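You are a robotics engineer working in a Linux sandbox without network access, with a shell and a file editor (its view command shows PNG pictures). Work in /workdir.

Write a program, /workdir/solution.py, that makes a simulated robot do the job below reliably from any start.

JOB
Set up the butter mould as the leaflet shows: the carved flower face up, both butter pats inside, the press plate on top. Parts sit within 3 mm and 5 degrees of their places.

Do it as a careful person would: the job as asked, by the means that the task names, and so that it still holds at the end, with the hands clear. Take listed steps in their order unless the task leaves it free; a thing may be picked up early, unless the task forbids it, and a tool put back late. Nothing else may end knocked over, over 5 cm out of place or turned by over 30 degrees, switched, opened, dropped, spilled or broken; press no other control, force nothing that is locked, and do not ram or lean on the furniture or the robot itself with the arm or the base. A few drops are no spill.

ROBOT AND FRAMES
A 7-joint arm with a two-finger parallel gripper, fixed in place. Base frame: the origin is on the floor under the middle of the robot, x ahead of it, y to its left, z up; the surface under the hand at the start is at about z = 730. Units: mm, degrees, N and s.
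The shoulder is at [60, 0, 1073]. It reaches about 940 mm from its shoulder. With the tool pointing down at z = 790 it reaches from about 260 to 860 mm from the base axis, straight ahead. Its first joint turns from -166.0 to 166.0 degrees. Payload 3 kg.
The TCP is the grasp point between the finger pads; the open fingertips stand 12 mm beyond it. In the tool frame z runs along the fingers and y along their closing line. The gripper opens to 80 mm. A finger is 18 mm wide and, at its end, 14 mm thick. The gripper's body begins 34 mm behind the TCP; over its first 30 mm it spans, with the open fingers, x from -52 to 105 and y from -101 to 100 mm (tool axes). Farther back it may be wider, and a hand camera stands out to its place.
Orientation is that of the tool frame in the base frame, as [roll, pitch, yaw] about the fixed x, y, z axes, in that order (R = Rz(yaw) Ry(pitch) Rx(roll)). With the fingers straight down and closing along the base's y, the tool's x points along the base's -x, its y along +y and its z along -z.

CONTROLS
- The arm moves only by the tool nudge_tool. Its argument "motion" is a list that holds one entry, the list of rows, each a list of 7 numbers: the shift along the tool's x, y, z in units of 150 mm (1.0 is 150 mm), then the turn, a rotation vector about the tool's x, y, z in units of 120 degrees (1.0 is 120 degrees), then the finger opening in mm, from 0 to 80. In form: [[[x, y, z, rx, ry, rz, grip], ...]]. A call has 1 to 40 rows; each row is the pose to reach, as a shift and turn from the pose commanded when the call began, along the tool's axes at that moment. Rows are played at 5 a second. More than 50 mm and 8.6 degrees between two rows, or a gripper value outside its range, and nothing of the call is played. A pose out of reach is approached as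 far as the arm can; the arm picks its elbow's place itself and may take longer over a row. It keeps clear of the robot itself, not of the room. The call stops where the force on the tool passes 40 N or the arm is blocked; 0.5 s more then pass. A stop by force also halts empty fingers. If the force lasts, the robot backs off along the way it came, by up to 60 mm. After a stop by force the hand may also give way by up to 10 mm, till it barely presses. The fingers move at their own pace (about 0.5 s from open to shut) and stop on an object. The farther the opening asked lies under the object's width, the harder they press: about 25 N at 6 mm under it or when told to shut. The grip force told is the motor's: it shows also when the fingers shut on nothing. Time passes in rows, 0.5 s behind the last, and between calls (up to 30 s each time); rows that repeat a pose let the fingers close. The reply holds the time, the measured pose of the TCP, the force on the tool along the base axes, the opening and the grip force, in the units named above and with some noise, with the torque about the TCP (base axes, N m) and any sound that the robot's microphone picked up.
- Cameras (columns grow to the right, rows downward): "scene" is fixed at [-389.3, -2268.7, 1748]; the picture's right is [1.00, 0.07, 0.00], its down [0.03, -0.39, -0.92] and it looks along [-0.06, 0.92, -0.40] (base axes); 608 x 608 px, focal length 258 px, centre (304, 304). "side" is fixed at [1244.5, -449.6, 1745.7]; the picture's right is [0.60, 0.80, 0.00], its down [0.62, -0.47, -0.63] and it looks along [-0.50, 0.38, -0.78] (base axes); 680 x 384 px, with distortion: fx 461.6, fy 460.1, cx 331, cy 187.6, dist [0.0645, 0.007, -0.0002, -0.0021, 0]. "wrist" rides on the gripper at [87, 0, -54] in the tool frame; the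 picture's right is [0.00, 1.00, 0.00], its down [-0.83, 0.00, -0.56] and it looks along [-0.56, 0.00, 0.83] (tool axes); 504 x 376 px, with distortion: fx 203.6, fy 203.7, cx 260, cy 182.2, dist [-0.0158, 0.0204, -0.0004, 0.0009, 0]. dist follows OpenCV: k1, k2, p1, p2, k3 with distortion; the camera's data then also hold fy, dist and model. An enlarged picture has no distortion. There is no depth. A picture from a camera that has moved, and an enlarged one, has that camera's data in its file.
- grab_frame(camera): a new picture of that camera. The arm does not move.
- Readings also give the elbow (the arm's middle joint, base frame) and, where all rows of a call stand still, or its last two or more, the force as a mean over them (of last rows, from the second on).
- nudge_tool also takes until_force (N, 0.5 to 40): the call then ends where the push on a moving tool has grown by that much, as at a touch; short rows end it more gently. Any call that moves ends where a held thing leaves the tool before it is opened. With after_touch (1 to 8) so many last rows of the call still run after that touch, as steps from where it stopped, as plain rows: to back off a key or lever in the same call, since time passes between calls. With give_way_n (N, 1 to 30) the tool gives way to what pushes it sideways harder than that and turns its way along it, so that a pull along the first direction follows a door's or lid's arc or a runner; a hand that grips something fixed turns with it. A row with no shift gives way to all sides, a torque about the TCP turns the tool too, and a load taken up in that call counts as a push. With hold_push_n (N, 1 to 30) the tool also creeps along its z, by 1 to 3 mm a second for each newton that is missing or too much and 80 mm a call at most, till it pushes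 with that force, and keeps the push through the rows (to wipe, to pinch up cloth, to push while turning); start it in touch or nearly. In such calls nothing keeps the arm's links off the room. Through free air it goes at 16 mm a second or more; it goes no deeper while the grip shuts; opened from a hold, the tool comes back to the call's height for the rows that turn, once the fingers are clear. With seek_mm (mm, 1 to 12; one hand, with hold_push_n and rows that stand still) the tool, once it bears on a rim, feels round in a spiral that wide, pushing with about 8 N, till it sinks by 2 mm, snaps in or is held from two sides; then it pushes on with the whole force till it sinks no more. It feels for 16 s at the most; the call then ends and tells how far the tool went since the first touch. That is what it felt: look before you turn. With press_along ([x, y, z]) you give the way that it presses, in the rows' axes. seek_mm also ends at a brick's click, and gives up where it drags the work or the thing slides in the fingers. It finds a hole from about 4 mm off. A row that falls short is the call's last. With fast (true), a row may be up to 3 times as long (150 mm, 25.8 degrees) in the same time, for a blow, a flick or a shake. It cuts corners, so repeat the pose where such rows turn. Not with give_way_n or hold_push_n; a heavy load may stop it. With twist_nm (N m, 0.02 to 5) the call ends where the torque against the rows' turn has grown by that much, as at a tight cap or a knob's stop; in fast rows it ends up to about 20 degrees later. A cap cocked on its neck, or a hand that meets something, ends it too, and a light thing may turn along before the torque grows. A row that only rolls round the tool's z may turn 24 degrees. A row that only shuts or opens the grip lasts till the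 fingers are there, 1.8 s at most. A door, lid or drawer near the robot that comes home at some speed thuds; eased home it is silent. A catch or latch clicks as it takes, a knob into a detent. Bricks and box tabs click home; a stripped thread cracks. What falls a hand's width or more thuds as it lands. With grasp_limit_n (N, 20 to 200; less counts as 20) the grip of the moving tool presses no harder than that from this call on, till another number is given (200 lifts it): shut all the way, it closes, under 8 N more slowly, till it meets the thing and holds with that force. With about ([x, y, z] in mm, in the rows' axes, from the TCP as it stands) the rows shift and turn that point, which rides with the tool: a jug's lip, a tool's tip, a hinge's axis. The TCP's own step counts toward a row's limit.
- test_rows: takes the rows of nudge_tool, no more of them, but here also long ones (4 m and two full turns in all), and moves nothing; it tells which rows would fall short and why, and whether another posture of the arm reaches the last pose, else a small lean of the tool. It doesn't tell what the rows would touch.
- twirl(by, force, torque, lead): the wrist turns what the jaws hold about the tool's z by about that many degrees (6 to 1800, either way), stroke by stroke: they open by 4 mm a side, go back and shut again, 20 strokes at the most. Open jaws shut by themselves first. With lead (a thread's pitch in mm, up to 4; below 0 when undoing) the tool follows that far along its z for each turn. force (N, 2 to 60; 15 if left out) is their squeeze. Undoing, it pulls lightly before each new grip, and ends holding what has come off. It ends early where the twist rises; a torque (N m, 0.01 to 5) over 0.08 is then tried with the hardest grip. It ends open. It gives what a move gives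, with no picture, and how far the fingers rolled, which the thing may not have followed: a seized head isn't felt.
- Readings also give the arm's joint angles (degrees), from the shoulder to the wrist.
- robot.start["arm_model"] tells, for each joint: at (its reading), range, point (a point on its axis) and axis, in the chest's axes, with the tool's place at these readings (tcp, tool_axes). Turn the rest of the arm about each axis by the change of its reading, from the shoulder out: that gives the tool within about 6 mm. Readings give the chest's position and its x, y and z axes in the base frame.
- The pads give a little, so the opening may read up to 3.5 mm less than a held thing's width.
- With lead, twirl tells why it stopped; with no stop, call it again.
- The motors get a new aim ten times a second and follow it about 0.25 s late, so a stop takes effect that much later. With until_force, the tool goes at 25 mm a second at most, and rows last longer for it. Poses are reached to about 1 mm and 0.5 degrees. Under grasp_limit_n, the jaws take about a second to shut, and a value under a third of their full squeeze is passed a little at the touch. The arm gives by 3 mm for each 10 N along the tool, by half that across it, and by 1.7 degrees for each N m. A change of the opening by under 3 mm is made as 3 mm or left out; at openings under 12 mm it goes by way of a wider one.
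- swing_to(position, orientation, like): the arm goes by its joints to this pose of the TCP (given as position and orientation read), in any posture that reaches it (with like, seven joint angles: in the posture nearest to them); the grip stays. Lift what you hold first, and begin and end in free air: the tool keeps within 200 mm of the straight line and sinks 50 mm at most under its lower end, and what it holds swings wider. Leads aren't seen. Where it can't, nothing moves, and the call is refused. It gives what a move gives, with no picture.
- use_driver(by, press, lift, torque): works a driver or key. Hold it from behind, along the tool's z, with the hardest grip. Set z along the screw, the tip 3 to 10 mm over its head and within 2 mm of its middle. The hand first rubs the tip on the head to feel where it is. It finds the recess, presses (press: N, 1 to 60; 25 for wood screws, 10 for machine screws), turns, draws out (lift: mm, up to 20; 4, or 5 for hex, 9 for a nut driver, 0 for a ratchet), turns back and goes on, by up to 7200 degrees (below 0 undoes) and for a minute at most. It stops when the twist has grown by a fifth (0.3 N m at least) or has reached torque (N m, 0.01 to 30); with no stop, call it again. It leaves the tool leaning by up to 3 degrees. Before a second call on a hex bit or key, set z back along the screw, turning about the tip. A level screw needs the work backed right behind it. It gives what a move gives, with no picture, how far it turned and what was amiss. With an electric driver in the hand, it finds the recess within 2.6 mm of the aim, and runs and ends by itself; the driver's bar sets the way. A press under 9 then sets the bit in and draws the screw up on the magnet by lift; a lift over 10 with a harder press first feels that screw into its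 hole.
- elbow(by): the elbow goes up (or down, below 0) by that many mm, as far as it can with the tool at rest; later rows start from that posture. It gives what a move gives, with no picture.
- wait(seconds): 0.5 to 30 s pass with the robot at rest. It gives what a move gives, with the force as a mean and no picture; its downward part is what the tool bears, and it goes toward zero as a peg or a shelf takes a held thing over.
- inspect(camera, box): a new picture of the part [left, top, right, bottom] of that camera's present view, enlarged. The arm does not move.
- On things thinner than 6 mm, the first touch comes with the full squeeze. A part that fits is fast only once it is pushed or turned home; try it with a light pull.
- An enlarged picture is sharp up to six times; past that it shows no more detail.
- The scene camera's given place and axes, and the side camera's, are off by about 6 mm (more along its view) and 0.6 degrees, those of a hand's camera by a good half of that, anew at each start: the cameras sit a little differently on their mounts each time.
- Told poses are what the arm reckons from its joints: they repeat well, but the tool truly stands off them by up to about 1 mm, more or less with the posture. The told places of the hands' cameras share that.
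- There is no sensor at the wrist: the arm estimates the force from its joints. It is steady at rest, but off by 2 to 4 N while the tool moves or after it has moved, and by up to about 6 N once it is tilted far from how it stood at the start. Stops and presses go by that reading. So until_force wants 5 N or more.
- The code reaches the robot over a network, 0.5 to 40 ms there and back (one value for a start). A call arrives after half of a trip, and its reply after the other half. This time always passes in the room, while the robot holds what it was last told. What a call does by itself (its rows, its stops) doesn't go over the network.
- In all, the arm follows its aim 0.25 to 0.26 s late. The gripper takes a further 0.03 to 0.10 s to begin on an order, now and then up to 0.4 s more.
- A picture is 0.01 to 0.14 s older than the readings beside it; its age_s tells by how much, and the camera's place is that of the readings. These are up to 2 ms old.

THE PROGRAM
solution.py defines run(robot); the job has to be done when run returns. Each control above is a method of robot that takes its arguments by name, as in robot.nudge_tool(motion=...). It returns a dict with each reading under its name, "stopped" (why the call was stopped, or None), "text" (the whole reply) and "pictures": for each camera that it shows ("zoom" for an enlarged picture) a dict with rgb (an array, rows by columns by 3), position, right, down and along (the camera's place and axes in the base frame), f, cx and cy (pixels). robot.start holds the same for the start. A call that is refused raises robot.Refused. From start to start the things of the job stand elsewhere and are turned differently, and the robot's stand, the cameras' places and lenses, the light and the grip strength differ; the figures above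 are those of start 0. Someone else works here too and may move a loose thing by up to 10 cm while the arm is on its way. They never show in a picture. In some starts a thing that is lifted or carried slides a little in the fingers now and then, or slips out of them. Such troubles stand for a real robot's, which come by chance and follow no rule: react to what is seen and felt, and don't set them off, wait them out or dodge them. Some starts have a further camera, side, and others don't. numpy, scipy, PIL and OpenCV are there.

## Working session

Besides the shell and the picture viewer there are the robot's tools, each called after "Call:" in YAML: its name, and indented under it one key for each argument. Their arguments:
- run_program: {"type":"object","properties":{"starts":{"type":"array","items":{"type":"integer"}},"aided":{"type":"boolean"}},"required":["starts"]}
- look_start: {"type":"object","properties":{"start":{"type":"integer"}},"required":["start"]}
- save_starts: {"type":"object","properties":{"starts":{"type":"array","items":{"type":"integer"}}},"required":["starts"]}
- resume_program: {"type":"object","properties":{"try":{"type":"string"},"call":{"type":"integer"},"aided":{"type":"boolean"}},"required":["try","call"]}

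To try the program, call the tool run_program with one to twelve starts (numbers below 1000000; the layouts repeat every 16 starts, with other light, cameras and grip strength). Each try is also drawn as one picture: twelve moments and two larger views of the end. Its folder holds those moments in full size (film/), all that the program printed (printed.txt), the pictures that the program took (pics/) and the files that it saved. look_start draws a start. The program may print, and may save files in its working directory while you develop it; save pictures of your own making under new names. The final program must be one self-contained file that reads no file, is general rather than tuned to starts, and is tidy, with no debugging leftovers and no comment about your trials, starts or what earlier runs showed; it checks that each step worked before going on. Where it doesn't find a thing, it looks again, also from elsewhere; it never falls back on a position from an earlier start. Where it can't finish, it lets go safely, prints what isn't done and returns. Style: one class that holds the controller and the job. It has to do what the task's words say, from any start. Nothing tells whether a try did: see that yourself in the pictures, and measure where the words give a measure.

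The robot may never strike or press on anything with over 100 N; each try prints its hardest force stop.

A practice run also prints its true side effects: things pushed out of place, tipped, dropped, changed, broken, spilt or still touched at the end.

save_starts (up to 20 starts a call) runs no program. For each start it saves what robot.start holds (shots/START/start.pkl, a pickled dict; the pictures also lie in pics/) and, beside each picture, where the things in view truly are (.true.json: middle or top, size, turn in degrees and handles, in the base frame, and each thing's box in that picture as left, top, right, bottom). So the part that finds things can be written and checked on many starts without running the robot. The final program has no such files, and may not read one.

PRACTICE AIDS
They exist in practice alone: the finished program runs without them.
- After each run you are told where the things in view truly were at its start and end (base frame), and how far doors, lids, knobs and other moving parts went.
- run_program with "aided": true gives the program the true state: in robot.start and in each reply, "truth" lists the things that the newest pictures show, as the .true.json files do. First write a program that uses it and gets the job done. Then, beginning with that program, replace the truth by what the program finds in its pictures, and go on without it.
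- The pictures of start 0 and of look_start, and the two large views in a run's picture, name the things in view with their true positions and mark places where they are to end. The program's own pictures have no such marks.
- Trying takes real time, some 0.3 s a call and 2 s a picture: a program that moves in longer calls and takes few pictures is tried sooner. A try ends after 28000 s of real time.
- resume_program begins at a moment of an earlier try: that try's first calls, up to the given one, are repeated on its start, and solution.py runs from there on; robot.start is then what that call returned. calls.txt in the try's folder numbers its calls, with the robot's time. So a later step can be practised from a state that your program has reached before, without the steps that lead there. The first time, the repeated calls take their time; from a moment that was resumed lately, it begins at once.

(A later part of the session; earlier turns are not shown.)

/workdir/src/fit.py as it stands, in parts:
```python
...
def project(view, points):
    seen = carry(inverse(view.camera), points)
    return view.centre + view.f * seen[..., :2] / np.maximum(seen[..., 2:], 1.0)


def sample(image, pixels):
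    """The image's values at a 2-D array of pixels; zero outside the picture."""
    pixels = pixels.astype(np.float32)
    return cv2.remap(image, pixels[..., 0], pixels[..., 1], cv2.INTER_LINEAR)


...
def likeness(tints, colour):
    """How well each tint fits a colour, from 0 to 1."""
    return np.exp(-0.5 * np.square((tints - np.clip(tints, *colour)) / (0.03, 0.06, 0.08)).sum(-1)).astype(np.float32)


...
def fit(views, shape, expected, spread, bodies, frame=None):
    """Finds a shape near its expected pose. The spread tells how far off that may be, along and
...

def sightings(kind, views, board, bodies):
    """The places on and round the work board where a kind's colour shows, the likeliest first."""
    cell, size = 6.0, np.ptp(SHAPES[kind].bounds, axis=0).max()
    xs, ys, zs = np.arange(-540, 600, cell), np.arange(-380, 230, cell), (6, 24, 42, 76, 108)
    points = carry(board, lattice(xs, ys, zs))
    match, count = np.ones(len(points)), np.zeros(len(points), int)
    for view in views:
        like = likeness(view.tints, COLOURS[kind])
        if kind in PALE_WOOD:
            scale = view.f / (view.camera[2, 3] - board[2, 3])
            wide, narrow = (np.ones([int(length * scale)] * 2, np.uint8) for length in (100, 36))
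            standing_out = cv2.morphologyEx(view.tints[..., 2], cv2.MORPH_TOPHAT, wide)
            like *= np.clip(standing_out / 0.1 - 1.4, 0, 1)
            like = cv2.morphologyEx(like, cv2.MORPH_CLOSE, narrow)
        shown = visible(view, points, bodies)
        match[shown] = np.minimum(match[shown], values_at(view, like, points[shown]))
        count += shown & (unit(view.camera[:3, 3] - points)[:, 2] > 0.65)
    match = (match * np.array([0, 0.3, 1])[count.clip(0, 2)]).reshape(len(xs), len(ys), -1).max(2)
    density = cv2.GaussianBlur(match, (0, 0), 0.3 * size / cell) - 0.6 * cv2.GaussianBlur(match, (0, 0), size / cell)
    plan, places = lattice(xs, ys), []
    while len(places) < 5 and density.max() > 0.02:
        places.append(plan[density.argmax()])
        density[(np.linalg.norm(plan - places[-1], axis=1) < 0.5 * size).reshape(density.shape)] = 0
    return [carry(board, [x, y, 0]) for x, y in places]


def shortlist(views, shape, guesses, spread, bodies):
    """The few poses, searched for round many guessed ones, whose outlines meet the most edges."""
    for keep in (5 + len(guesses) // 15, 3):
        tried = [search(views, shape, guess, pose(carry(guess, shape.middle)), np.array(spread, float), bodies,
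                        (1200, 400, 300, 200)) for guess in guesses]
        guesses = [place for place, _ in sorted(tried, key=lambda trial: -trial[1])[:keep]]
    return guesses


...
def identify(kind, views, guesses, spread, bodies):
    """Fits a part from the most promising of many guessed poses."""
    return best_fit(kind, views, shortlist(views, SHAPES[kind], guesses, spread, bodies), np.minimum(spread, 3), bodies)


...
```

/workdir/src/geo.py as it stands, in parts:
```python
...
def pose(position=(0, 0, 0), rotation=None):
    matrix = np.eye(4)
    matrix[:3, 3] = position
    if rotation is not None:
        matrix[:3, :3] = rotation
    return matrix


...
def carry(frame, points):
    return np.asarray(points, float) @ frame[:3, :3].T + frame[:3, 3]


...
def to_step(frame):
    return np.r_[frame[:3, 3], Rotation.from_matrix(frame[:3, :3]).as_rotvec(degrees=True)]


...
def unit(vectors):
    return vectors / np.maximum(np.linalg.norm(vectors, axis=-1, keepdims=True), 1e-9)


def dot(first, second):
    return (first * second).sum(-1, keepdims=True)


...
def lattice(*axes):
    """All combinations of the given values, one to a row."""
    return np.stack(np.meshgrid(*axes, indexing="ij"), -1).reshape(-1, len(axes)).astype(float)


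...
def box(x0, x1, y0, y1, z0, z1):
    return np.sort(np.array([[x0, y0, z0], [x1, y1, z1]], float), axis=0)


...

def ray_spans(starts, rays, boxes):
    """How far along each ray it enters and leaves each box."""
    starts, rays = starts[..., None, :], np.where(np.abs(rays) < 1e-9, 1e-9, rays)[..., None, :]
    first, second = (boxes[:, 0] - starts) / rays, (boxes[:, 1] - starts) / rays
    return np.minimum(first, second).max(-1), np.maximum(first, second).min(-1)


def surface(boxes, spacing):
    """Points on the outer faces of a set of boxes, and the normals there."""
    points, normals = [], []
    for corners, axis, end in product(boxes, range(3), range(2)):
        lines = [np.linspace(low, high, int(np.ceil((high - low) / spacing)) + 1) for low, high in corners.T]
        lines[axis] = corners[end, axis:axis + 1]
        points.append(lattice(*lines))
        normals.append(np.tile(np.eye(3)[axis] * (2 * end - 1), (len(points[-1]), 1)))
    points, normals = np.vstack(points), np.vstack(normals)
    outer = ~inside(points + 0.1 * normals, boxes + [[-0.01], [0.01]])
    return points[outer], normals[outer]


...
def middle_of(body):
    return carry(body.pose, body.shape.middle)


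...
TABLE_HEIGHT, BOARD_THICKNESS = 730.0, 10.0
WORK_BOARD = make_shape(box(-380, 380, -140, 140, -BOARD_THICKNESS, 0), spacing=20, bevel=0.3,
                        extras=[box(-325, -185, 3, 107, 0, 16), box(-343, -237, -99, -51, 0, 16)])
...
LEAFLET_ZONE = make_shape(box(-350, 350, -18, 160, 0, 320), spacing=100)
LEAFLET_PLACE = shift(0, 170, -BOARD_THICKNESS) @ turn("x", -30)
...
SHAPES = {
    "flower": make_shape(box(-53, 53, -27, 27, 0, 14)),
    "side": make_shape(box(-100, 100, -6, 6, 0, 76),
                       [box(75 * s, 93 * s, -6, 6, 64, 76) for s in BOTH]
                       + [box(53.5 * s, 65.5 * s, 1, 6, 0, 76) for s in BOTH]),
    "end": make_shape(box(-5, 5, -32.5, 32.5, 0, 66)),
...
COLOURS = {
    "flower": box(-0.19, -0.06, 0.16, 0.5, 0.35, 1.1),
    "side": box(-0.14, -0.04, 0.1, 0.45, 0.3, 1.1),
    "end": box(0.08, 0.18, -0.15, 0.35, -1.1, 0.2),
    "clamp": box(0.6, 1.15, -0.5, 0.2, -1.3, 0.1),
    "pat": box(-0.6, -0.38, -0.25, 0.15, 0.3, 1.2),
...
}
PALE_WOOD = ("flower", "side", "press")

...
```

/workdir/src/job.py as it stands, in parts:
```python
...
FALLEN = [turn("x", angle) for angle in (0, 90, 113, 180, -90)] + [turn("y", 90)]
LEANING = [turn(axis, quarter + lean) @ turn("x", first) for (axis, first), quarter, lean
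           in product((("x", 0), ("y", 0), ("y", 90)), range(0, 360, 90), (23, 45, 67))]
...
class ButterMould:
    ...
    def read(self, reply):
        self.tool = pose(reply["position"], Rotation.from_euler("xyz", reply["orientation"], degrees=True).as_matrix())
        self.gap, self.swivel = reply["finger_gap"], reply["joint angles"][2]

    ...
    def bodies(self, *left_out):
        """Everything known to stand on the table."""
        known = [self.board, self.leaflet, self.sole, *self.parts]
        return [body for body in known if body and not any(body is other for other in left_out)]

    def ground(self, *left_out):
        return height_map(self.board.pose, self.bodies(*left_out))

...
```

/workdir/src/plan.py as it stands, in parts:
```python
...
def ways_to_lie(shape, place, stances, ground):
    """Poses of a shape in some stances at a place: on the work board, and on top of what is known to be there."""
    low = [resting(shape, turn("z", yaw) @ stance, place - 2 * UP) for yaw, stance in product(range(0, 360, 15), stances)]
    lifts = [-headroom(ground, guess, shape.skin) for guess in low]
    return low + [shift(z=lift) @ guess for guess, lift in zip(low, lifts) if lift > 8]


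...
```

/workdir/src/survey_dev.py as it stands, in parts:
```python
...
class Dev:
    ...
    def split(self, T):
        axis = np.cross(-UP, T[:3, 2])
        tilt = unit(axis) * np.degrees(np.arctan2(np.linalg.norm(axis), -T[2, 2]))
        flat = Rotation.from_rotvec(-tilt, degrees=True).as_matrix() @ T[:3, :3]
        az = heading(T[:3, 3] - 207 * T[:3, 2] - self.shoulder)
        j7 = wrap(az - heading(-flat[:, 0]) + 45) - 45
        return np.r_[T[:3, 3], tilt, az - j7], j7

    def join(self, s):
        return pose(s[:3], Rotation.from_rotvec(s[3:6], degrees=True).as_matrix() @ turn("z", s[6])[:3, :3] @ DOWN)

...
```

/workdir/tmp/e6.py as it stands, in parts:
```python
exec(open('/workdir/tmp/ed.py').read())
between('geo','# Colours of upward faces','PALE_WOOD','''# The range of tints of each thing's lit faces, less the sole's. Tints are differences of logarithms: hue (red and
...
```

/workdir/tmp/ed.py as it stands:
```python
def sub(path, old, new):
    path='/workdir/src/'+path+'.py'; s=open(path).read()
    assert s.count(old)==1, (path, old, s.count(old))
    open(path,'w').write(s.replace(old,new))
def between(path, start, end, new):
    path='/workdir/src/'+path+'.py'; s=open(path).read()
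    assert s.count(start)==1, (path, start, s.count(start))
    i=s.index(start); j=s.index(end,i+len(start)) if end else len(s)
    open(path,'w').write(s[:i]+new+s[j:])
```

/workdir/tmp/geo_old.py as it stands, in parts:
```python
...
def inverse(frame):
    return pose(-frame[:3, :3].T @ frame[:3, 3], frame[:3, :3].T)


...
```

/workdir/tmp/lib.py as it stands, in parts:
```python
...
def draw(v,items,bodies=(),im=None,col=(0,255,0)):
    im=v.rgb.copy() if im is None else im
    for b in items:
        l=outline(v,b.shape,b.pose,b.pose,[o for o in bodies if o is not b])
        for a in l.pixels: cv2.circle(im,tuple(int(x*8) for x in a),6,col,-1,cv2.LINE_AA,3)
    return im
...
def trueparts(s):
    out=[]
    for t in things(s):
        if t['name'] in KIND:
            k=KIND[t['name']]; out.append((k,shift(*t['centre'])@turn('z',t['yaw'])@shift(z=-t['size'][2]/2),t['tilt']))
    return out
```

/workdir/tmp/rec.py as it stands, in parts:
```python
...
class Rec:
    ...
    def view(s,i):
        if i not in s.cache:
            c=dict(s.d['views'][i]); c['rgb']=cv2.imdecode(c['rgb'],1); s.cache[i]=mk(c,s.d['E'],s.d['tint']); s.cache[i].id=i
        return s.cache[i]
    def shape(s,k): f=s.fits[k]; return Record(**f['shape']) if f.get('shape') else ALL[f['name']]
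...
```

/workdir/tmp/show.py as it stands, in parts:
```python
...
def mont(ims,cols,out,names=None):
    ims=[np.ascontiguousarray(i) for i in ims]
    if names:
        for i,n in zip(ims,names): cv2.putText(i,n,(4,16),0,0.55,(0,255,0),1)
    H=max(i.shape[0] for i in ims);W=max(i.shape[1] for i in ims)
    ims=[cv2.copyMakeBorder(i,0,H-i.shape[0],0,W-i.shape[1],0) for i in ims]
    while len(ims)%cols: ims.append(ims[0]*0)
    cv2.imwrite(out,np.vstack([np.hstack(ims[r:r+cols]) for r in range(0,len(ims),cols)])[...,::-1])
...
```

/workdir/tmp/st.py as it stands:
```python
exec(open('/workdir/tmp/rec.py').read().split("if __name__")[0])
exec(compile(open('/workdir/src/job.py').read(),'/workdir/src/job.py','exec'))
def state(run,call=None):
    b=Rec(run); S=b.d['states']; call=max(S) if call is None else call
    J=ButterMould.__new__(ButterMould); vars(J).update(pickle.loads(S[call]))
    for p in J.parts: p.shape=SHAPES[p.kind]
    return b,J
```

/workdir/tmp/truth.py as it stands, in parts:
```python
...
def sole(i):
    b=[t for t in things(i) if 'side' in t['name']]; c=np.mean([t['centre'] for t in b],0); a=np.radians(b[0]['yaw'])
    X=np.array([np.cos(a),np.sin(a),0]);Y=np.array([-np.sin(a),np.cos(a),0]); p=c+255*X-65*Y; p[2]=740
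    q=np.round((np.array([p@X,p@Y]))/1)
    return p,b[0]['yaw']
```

View /workdir/tmp/a.png

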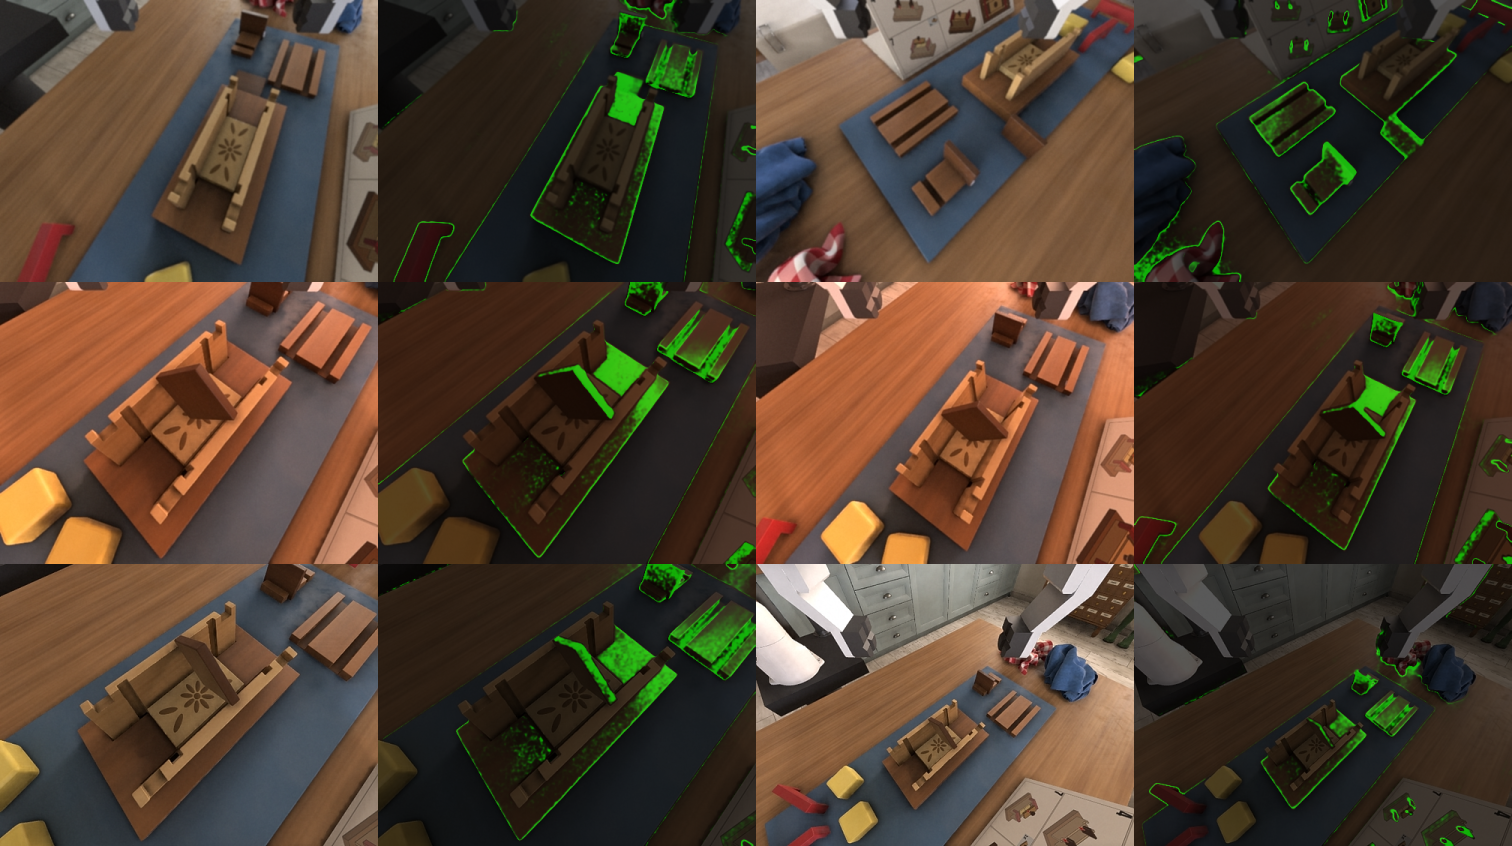

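```bash
cd /workdir && export OMP_NUM_THREADS=1; cat > tmp/t33.py <<'EOF'
exec(open('/workdir/tmp/st.py').read())
ims=[]
for run,vs,at in(('025_start17',(39,40,41),(-20,0)),('025_start22',(39,40,41),(-15,0)),('025_start19',(43,44,45),(-150,-105))):
    b=Rec(run); call=sorted(b.d['states'])[1]; b,J=state(run,call); V=[b.view(i) for i in vs]
    t=time.time(); G=ways_to_lie(SHAPES['end'],carry(J.sole.pose,[*at,0]),FALLEN+LEANING[:12],J.ground())
    S=shortlist(V,SHAPES['end'],G,(9,9,5,6,6,6),J.bodies())
    F=[fit(V,SHAPES['end'],g,(3,3,3,3,3,3),J.bodies()) for g in S]
    for f in F: print(run,len(G),to_step(inverse(J.sole.pose)@f.pose@pose(f.shape.middle)),'%.2f %.2f %d'%(f.support,f.error,f.points),'%.0fs'%(time.time()-t))
    ims+=[draw(v,[F[0]],J.bodies()) for v in V]
mont([cv2.resize(i[::-1,::-1],None,fx=.8,fy=.8,interpolation=cv2.INTER_AREA) for i in ims],3,'/workdir/tmp/a.png')
EOF
python3 tmp/t33.py
```

```text
025_start17 864 [-21.41  21.98 131.72 173.94   5.91  10.45] 0.38 0.55 367 17s
025_start17 864 [-21.45  22.01 131.6   -5.07 172.58  -8.5 ] 0.40 0.55 367 17s
025_start17 864 [-21.52  22.   131.27  -5.58  -7.53   3.22] 0.41 0.53 366 17s
025_start22 864 [  7.62 -14.37  42.85   1.06  25.58 153.4 ] 0.58 0.56 180 16s
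025_start22 864 [ 10.67 -10.12  40.9  156.94 -34.22   0.98] 0.61 0.56 151 16s
025_start22 864 [  9.95 -11.33  41.74 -18.92  -0.6  -24.4 ] 0.60 0.58 159 16s
025_start19 432 [-147.   -101.67   32.35   -3.46 -179.58    1.08] 0.95 0.53 246 9s
025_start19 432 [-147.   -101.67   32.35   -0.7     0.39   -2.2 ] 0.95 0.53 246 9s
025_start19 432 [-147.   -101.67   32.34    0.58    1.06  177.78] 0.95 0.53 246 9s
```

View /workdir/tmp/a.png

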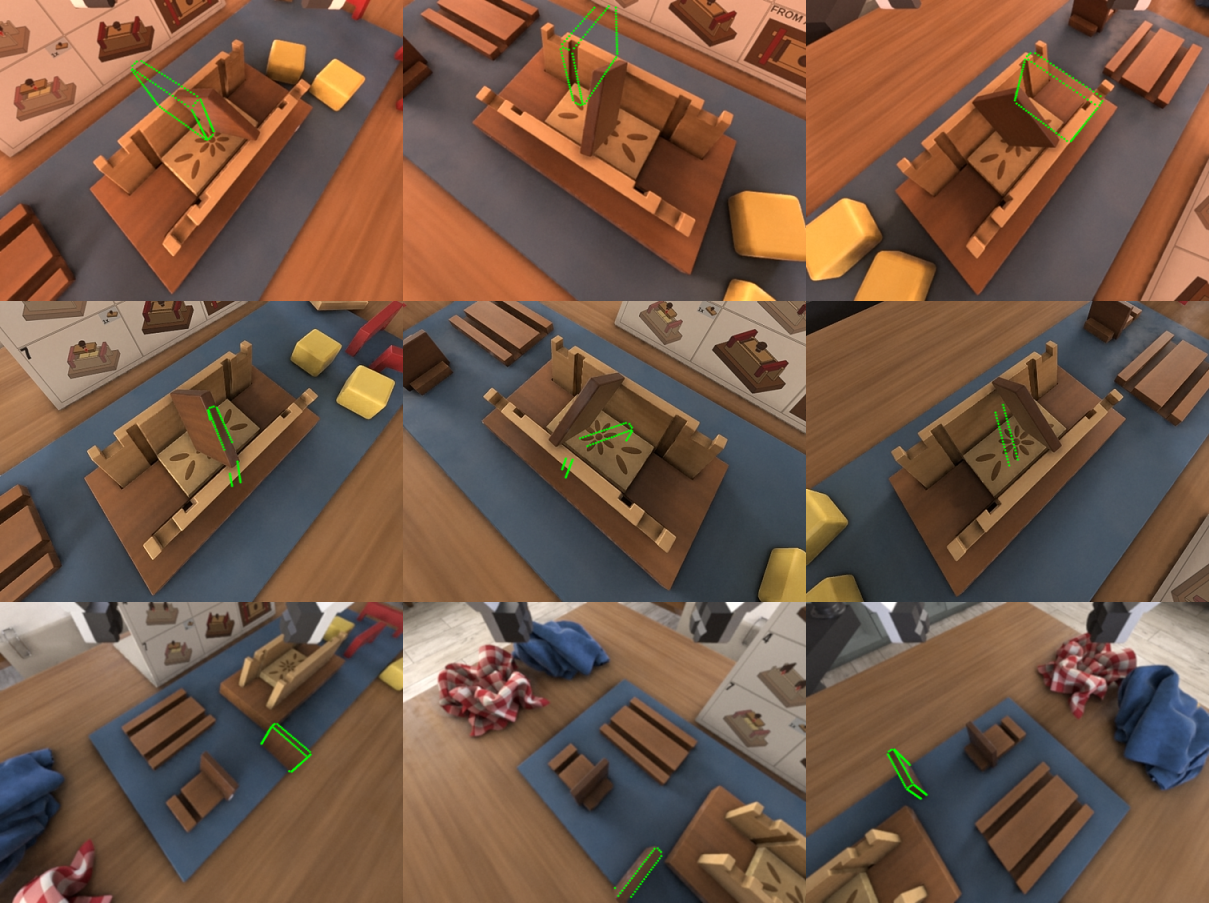

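```bash
cd /workdir && export OMP_NUM_THREADS=1; cp -r src old/src_025; cat > tmp/e7.py <<'EOF'
exec(open('/workdir/tmp/ed.py').read())
between('fit','def sightings(','def shortlist(','''def add_depth(view, bodies):
    """Notes in a view which point of the known bodies or the table each pixel should show, and its depth."""
    size, eye = view.image.shape[:2], view.camera[:3, 3]
    rays = (lattice(*map(range, size))[:, ::-1] - view.centre) / view.f @ view.camera[:3, :2].T + view.camera[:3, 2]
    depth = (eye[2] - TABLE_HEIGHT) / np.maximum(-rays[:, 2], 0.05)
    for body in [*bodies, view.hand]:
        back = inverse(body.pose)
        start, ways = carry(back, eye).astype(np.float32), (rays @ back[:3, :3].T).astype(np.float32)
        near = np.less(*ray_spans(start, ways, body.shape.bounds[None].astype(np.float32)))[:, 0]
        enter, leave = ray_spans(start, ways[near], body.shape.boxes.astype(np.float32))
        depth[near] = np.minimum(depth[near], np.where((enter < leave) & (enter > 0), enter, np.inf).min(1))
    view.depth = depth.reshape(size).astype(np.float32)
    view.points = (eye + depth[:, None] * rays).reshape(*size, 3).astype(np.float32)


def depth_of(view, points):
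    return (points - view.camera[:3, 3]) @ view.camera[:3, 2]


def evidence(kind, view, earlier):
    """For each pixel, from -1 to 1, whether it shows a part of a kind that is not yet known.

    That is told by colour, and by what has changed wherever an earlier view shows the same surface.
    """
    like = likeness(view.tints, COLOURS[kind])
    if kind in PALE_WOOD:
        window = np.ones([int(100 * view.f / (view.camera[2, 3] - TABLE_HEIGHT))] * 2, np.uint8)
        like *= np.clip(cv2.morphologyEx(view.tints[..., 2], cv2.MORPH_TOPHAT, window) / 0.1 - 1.4, 0, 1)
    if earlier is None:
        return 1.4 * like - 0.4
    pixels = project(earlier, view.points)
    same = np.abs(sample(earlier.depth, pixels) - depth_of(earlier, view.points)) < 6
    change = np.linalg.norm(view.tints - sample(earlier.tints, pixels), axis=-1)
    change = cv2.morphologyEx(np.clip(change / 0.15 - 0.8, 0, 1), cv2.MORPH_OPEN, np.ones((3, 3), np.uint8))
    return np.where(same, 1.7 * change * likeness(view.tints, COLOURS[kind] + IN_SHADE) - 0.7, 1.4 * like - 0.4)


def silhouettes(kind, views, maps, board, fallen):
    """The few poses in which a part, upright on the board unless fallen, best covers maps of evidence."""
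    random, shape = np.random.default_rng(0), SHAPES[kind]
    some = random.choice(len(shape.skin), 100)
    skin, normals = (shape.skin[some] - shape.middle).T, shape.normals[some].T

    def shown(view, image, points):
        pixels = project(view, points)
        return sample(image, pixels) * (depth_of(view, points) < sample(view.depth, pixels) + 3)

    def cover(middles, turns):
        points, outward = (middles[:, None] + (turns @ skin).swapaxes(1, 2)), (turns @ normals).swapaxes(1, 2)
        facing = (dot(outward, unit(view.camera[:3, 3] - points))[..., 0].clip(0) for view in views)
        return sum((share * shown(view, image, points)).mean(1) for share, view, image in zip(facing, views, maps))

    heights = (0, 135) if fallen else (shape.middle[2] - BOARD_THICKNESS, shape.middle[2])
    middles = carry(board, random.uniform((-540, -380, heights[0]), (600, 230, heights[1]), (400, 500, 3)))
    votes = sum(shown(view, cv2.blur(image, (7, 7)), middles).clip(-0.2) for view, image in zip(views, maps))
    middles = random.choice(middles.reshape(-1, 3), 12000, p=(odds := votes.clip(1e-3).ravel() ** 2) / odds.sum())
    freedom = np.array([1, 1, 1] if fallen else [0, 0, 1])
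    turns = Rotation.from_quat(random.normal(size=(len(middles), 4)) * np.r_[freedom, 1]).as_matrix()
    scores = cover(middles, turns)
    for count, width in ((60, 14), (60, 10), (60, 8), (40, 6), (30, 5), (20, 4), (12, 3), (12, 2)):
        best = leaders(scores, middles, count, count // 5)
        steps = random.normal(0, width, (count, 50, 6)) * np.r_[0.7, 0.7, 0.7 if fallen else 0.2, 1.5 * freedom]
        steps[:, 0] = 0
        tried = (middles[best, None] + steps[..., :3]).reshape(-1, 3)
        turned = Rotation.from_rotvec(steps[..., 3:].reshape(-1, 3), degrees=True).as_matrix() @ turns[best].repeat(50, 0)
        scores = cover(tried, turned)
        best = scores.reshape(count, 50).argmax(1) + 50 * np.arange(count)
        middles, turns, scores = tried[best], turned[best], scores[best]
    return [pose(middles[at], turns[at]) @ pose(-shape.middle) for at in np.flatnonzero(scores > 0.03)]


def leaders(scores, places, count, crowd):
    """The indices of the best scores, with only so many from about the same place for as long as others are left."""
    order = np.argsort(-scores)[:1500]
    near = np.linalg.norm(places[order, None] - places[order], axis=-1) < 45
    return order[np.argsort(np.tril(near, -1).sum(1) >= crowd, kind="stable")[:count]]


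''')
sub('geo','PALE_WOOD = ','IN_SHADE = box(-0.1, 0.1, -0.3, 0.1, -2, 0.5)\nPALE_WOOD = ')
EOF
python3 tmp/e7.py; cat > tmp/t34.py <<'EOF'
# initial survey, offline
exec(open('/workdir/tmp/st.py').read())
import os
for run in sys.argv[1:]:
    r=Rec(run); s=int(run.split('start')[1])
    S=r.d['sole']; k=[i for i,f in enumerate(r.fits) if f['name']=='board'][0]; B=r.fits[k]['pose']
    first=max(r.fits[k]['views'])+1; V=[r.view(i) for i in range(first,first+9)]
    bodies=[Record(shape=WORK_BOARD,pose=B),Record(shape=LEAFLET_ZONE,pose=B@LEAFLET_PLACE),*r.bodies(k)]
    tp=trueparts(s); bodies+=[Record(shape=SHAPES[kk],pose=T) for kk,T,_ in tp if kk in('side','end')]
    t=time.time(); out=[]
    for kind in('pat','pat','clamp','clamp','flower','press'):
        for v in V: add_depth(v,bodies)
        G=silhouettes(kind,V,[evidence(kind,v,None) for v in V],B,False)
        f=identify(kind,V,G,(6,6,4,3,3,6),bodies)
        if not f: out.append(kind+' NONE %d'%len(G)); continue
        bodies.append(f); e=min([np.linalg.norm(middle_of(f)-carry(T,f.shape.middle)) for kk,T,_ in tp if kk==kind],default=-1)
        g=min(np.linalg.norm(middle_of(f)-carry(T,f.shape.middle)) for T in G)
        out.append('%s %.0f/%.1f s%.2f c%.1f%s'%(kind[:2],g,e,f.support,f.colour,' BAD' if e>3 else ''))
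    print(run[4:],' | '.join(out),'%.0fs'%(time.time()-t),flush=True)
EOF
python3 tmp/t34.py 024_start4 025_start17
```

```text
start4 pa 6/0.8 s1.00 c1.0 | pa 7/0.9 s1.00 c1.0 | cl 4/1.3 s0.93 c1.0 | cl 4/1.6 s0.96 c1.0 | fl 9/0.7 s0.96 c0.9 | pr 2/1.1 s0.92 c1.0 51s
start17 pa 6/1.9 s1.00 c1.0 | pat NONE 12 | cl 6/1.4 s0.95 c1.0 | cl 5/1.9 s0.92 c1.0 | fl 7/1.8 s0.96 c0.9 | pr 2/1.4 s0.95 c1.0 49s
```

```bash
cd /workdir && export OMP_NUM_THREADS=1; grep -n "def silhouettes" src/fit.py; cat > tmp/t35.py <<'EOF'
exec(open('/workdir/tmp/st.py').read())
run,kind=sys.argv[1:3]
r=Rec(run); s=int(run.split('start')[1])
k=[i for i,f in enumerate(r.fits) if f['name']=='board'][0]; B=r.fits[k]['pose']
first=max(r.fits[k]['views'])+1; V=[r.view(i) for i in range(first,first+9)]
bodies=[Record(shape=WORK_BOARD,pose=B),Record(shape=LEAFLET_ZONE,pose=B@LEAFLET_PLACE),*r.bodies(k)]
tp=trueparts(s); bodies+=[Record(shape=SHAPES[kk],pose=T) for kk,T,_ in tp if kk in('side','end')]
for kk,T,_ in tp:
    if kk==kind: print('true',to_step(inverse(B)@T))
for n in range(2 if kind in('pat','clamp') else 1):
    t=time.time()
    for v in V: add_depth(v,bodies)
    t1=time.time(); M=[evidence(kind,v,None) for v in V]; G=silhouettes(kind,V,M,B,False); t2=time.time()
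    print(np.array([to_step(inverse(B)@g)[[0,1,2,5]] for g in G]).round().astype(int).tolist())
    f=identify(kind,V,G,(6,6,4,3,3,6),bodies); print(f and to_step(inverse(B)@f.pose),'%.1f %.1f %.1f'%(t1-t,t2-t1,time.time()-t2))
    if f: bodies.append(f)
EOF
python3 tmp/t35.py 025_start17 pat
```

```text
313:def silhouettes(kind, views, maps, board, fallen):
true [188.09 -81.15  -0.05  -0.01  -0.   174.98]
true [174.68  -4.07  -0.05   0.    -0.   -64.02]
[[182, -79, -3, 123], [181, -80, -1, 122], [174, 4, -4, 66], [174, 4, -3, 65], [189, -79, -5, 102], [182, -80, -2, 122], [182, -79, -3, 125], [182, -78, -4, 126], [182, -79, -3, 125], [182, -79, -3, 125], [182, -80, -3, 126], [174, 4, -3, 63]]
[186.35 -81.29   1.06   0.62   0.84 175.33] 4.6 2.2 0.9
[[174, 4, -3, 66], [175, 4, -4, 64], [175, 5, -4, 69], [174, 4, -4, 65], [174, 5, -3, 66], [174, 5, -3, 65], [175, 5, -4, 70], [174, 4, -2, 67], [175, 4, -3, 68], [175, 5, -4, 70], [174, 4, -3, 65], [174, 4, -5, 65]]
None 5.0 2.1 0.8
```

```bash
cd /workdir && export OMP_NUM_THREADS=1; cat > tmp/e8.py <<'EOF'
exec(open('/workdir/tmp/ed.py').read())
between('fit','def add_depth(','def depth_of(','''def add_depth(view, bodies):
    """Notes in a view which point of the known bodies or the table each pixel should show, and its depth."""
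    size, eye = view.image.shape[:2], view.camera[:3, 3]
    rays = (lattice(*map(range, size))[:, ::-1] - view.centre) / view.f @ view.camera[:3, :2].T + view.camera[:3, 2]
    rays = rays.reshape(*size, 3).astype(np.float32)
    sparse = rays[::2, ::2]
    depth = (eye[2] - TABLE_HEIGHT) / np.maximum(-sparse[..., 2], 0.05)
    for body in [*bodies, view.hand]:
        back = inverse(body.pose)
        start, ways = carry(back, eye), sparse @ back[:3, :3].T
        near = np.less(*ray_spans(start, ways, body.shape.bounds[None]))[..., 0]
        enter, leave = ray_spans(start, ways[near], body.shape.boxes)
        depth[near] = np.minimum(depth[near], np.where((enter < leave) & (enter > 0), enter, np.inf).min(1))
    view.depth = cv2.resize(depth.astype(np.float32), size[::-1], interpolation=cv2.INTER_NEAREST)
    view.points = eye + view.depth[..., None] * rays


''')
between('geo','def ray_spans(','def surface(','''def ray_spans(starts, rays, boxes):
    """How far along each ray it enters and leaves each box."""
    enter, leave = -np.inf, np.inf
    for axis in range(3):
        start, ray = starts[..., axis, None], rays[..., axis, None]
        first, second = ((boxes[:, end, axis] - start) / np.where(np.abs(ray) < 1e-9, 1e-9, ray) for end in (0, 1))
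        enter, leave = np.maximum(enter, np.minimum(first, second)), np.minimum(leave, np.maximum(first, second))
    return enter, leave


''')
between('fit','def silhouettes(','def shortlist(','''def marked(view, image, points):
    """An image's values at a 2-D array of points; zero where its view can't show them."""
    pixels = project(view, points)
    return sample(image, pixels) * (depth_of(view, points) < sample(view.depth, pixels) + 3)


def coverage(shape, frames, views, maps):
    """How well a shape's silhouette covers maps of evidence, for each of many frames at its middle."""
    some = np.random.default_rng(0).choice(len(shape.skin), 100)
    turns = frames[:, :3, :3].swapaxes(1, 2)
    points, normals = (shape.skin[some] - shape.middle) @ turns + frames[:, None, :3, 3], shape.normals[some] @ turns
    facing = (dot(normals, unit(view.camera[:3, 3] - points))[..., 0].clip(0) for view in views)
    return sum((share * marked(view, image, points)).mean(1) for share, view, image in zip(facing, views, maps))


def scattered(frames, count, spread, random):
    """Each of some frames, followed by frames that are shifted and turned from it at random, count in all."""
    steps = (random.normal(size=(len(frames), count, 6)) * spread * (np.arange(count) > 0)[:, None]).reshape(-1, 6)
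    frames = frames.repeat(count, 0)
    frames[:, :3, :3] = Rotation.from_rotvec(steps[:, 3:], degrees=True).as_matrix() @ frames[:, :3, :3]
    frames[:, :3, 3] += steps[:, :3]
    return frames


def leaders(frames, scores, count):
    """The frames with the best scores, but only a third of them from about one place while others are left."""
    best = frames[np.argsort(-scores)[:1500]]
    near = np.linalg.norm(best[:, None, :3, 3] - best[:, :3, 3], axis=-1) < 45
    return best[np.argsort(np.tril(near, -1).sum(1) >= count / 3, kind="stable")[:count]]


def silhouettes(shape, views, maps, board, fallen):
    """Poses round those in which a shape, upright on the board unless fallen, best covers maps of evidence."""
    random = np.random.default_rng(0)
    low, high = (0, 135) if fallen else (shape.middle[2] - BOARD_THICKNESS, shape.middle[2])
    middles = carry(board, random.uniform((-540, -380, low), (600, 230, high), (400, 500, 3)))
    votes = sum(marked(view, cv2.blur(image, (7, 7)), middles).clip(-0.2) for view, image in zip(views, maps))
    odds = votes.clip(1e-3).ravel() ** 2
    frames = np.array([pose(middle) for middle in random.choice(middles.reshape(-1, 3), 1000, p=odds / odds.sum())])
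    freedom = np.array([1, 1, 1, 2, 2, 2] if fallen else [1, 1, 0.2, 0, 0, 2])
    frames = scattered(frames, 16, freedom * (3, 3, 3, 60, 60, 60), random)
    scores = coverage(shape, frames, views, maps)
    for count, width in ((60, 9), (60, 7), (50, 5), (40, 4), (30, 3), (20, 2), (15, 1.5)):
        frames = scattered(leaders(frames, scores, count), 50, freedom * width, random)
        scores = coverage(shape, frames, views, maps)
        best = scores.reshape(count, 50).argmax(1) + 50 * np.arange(count)
        frames, scores = frames[best], scores[best]
    return scattered(frames[scores > 0.03], 10, freedom * (4, 4, 4, 6, 6, 12), random) @ pose(-shape.middle)


''')
EOF
python3 tmp/e8.py; sed -i 's/silhouettes(kind,/silhouettes(SHAPES[kind],/' tmp/t34.py tmp/t35.py; (timeout 570 python3 tmp/t34.py 025_start17 025_start16 025_start19 025_start22 024_start14 024_start9 024_start10 024_start2 > tmp/h1.txt 2>&1 &); timeout 570 python3 tmp/t34.py 024_start4 023_start8 023_start11 018_start5 018_start12 018_start18 018_start26 017_start6 017_start7; cat tmp/h1.txt
```

```text
start4 pa 3/0.8 s1.00 c1.0 | pa 4/0.9 s1.00 c1.0 | cl 5/1.3 s0.93 c1.0 | clamp NONE 150 | fl 3/0.7 s0.96 c0.9 | pr 1/1.1 s0.92 c1.0 53s
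start8 pa 1/2.7 s0.99 c1.0 | pa 4/2.4 s1.00 c1.0 | cl 5/2.1 s0.97 c1.0 | clamp NONE 150 | fl 5/1.2 s0.92 c0.9 | pr 1/1.1 s0.95 c1.0 49s
start11 pa 3/2.2 s1.00 c1.0 | pa 7/1.7 s1.00 c1.0 | cl 5/1.7 s0.95 c1.0 | cl 3/1.7 s0.94 c1.0 | fl 4/0.7 s0.95 c1.0 | press NONE 150 49s
start5 pa 6/2.6 s1.00 c1.0 | pa 1/2.9 s0.99 c1.0 | cl 2/3.6 s0.92 c1.0 BAD | cl 4/2.7 s0.90 c1.0 | fl 2/2.9 s0.96 c1.0 | press NONE 150 55s
start12 pa 6/1.3 s0.98 c1.0 | pa 6/1.2 s1.00 c1.0 | cl 3/1.4 s0.95 c1.0 | clamp NONE 150 | fl 6/1.2 s0.96 c0.9 | pr 8/0.8 s0.96 c1.0 53s
start18 pa 2/1.5 s1.00 c1.0 | pa 4/1.2 s1.00 c1.0 | cl 3/1.0 s0.96 c1.0 | clamp NONE 150 | fl 1/0.3 s0.91 c1.0 | press NONE 150 51s
start26 pa 4/0.6 s0.99 c1.0 | pa 4/1.0 s1.00 c1.0 | cl 4/0.9 s0.96 c1.0 | clamp NONE 150 | fl 3/1.6 s0.96 c0.9 | pr 2/1.8 s0.94 c1.0 52s
start6 pa 9/1.0 s1.00 c1.0 | pa 4/0.6 s1.00 c1.0 | cl 3/0.6 s0.97 c1.0 | cl 5/1.1 s0.95 c1.0 | fl 1/0.7 s0.96 c0.9 | pr 3/4.6 s0.92 c1.0 BAD 52s
start7 pa 2/1.0 s1.00 c1.0 | pa 5/0.7 s1.00 c1.0 | cl 3/0.5 s0.96 c1.0 | cl 3/1.1 s0.96 c1.0 | fl 1/0.3 s0.96 c1.0 | press NONE 150 54s
start17 pa 2/1.9 s1.00 c1.0 | pa 4/1.8 s1.00 c1.0 | cl 5/1.4 s0.95 c1.0 | clamp NONE 150 | fl 2/1.8 s0.96 c0.9 | pr 1/1.4 s0.95 c1.0 53s
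start16 pa 6/1.3 s0.98 c1.0 | pa 5/1.9 s0.96 c1.0 | cl 2/1.2 s0.90 c1.0 | cl 3/0.9 s0.87 c1.0 | fl 2/2.1 s0.86 c1.0 | pr 6/1.8 s0.85 c1.0 51s
start19 pa 3/2.3 s0.97 c1.0 | pa 5/1.1 s0.94 c1.0 | cl 6/2.1 s0.86 c1.0 | cl 2/2.1 s0.90 c1.0 | fl 2/1.8 s0.95 c1.0 | pr 1/2.5 s0.92 c1.0 50s
start22 pa 7/0.7 s1.00 c1.0 | pa 6/0.7 s0.99 c1.0 | cl 4/0.6 s0.97 c1.0 | cl 6/0.5 s0.97 c1.0 | fl 3/0.2 s0.97 c0.9 | pr 4/3.9 s0.93 c1.0 BAD 52s
start14 pa 5/1.2 s1.00 c1.0 | pa 3/0.3 s1.00 c1.0 | cl 3/0.4 s0.99 c1.0 | clamp NONE 150 | fl 2/0.9 s0.96 c1.0 | pr 6/1.2 s0.91 c1.0 52s
start9 pa 7/2.8 s1.00 c1.0 | pa 5/2.3 s0.97 c1.0 | cl 3/2.6 s0.92 c1.0 | clamp NONE 150 | fl 1/2.4 s0.94 c1.0 | pr 1/3.0 s0.86 c1.0 BAD 54s
start10 pa 3/2.2 s0.99 c1.0 | pa 9/1.6 s0.99 c1.0 | cl 5/1.7 s0.98 c1.0 | clamp NONE 150 | fl 4/1.2 s0.95 c1.0 | pr 5/0.6 s0.94 c1.0 52s
start2 pa 4/0.9 s1.00 c1.0 | pa 3/1.1 s1.00 c1.0 | cl 3/1.0 s0.97 c1.0 | clamp NONE 150 | fl 2/0.9 s0.94 c1.0 | pr 6/1.9 s0.96 c1.0 51s
```

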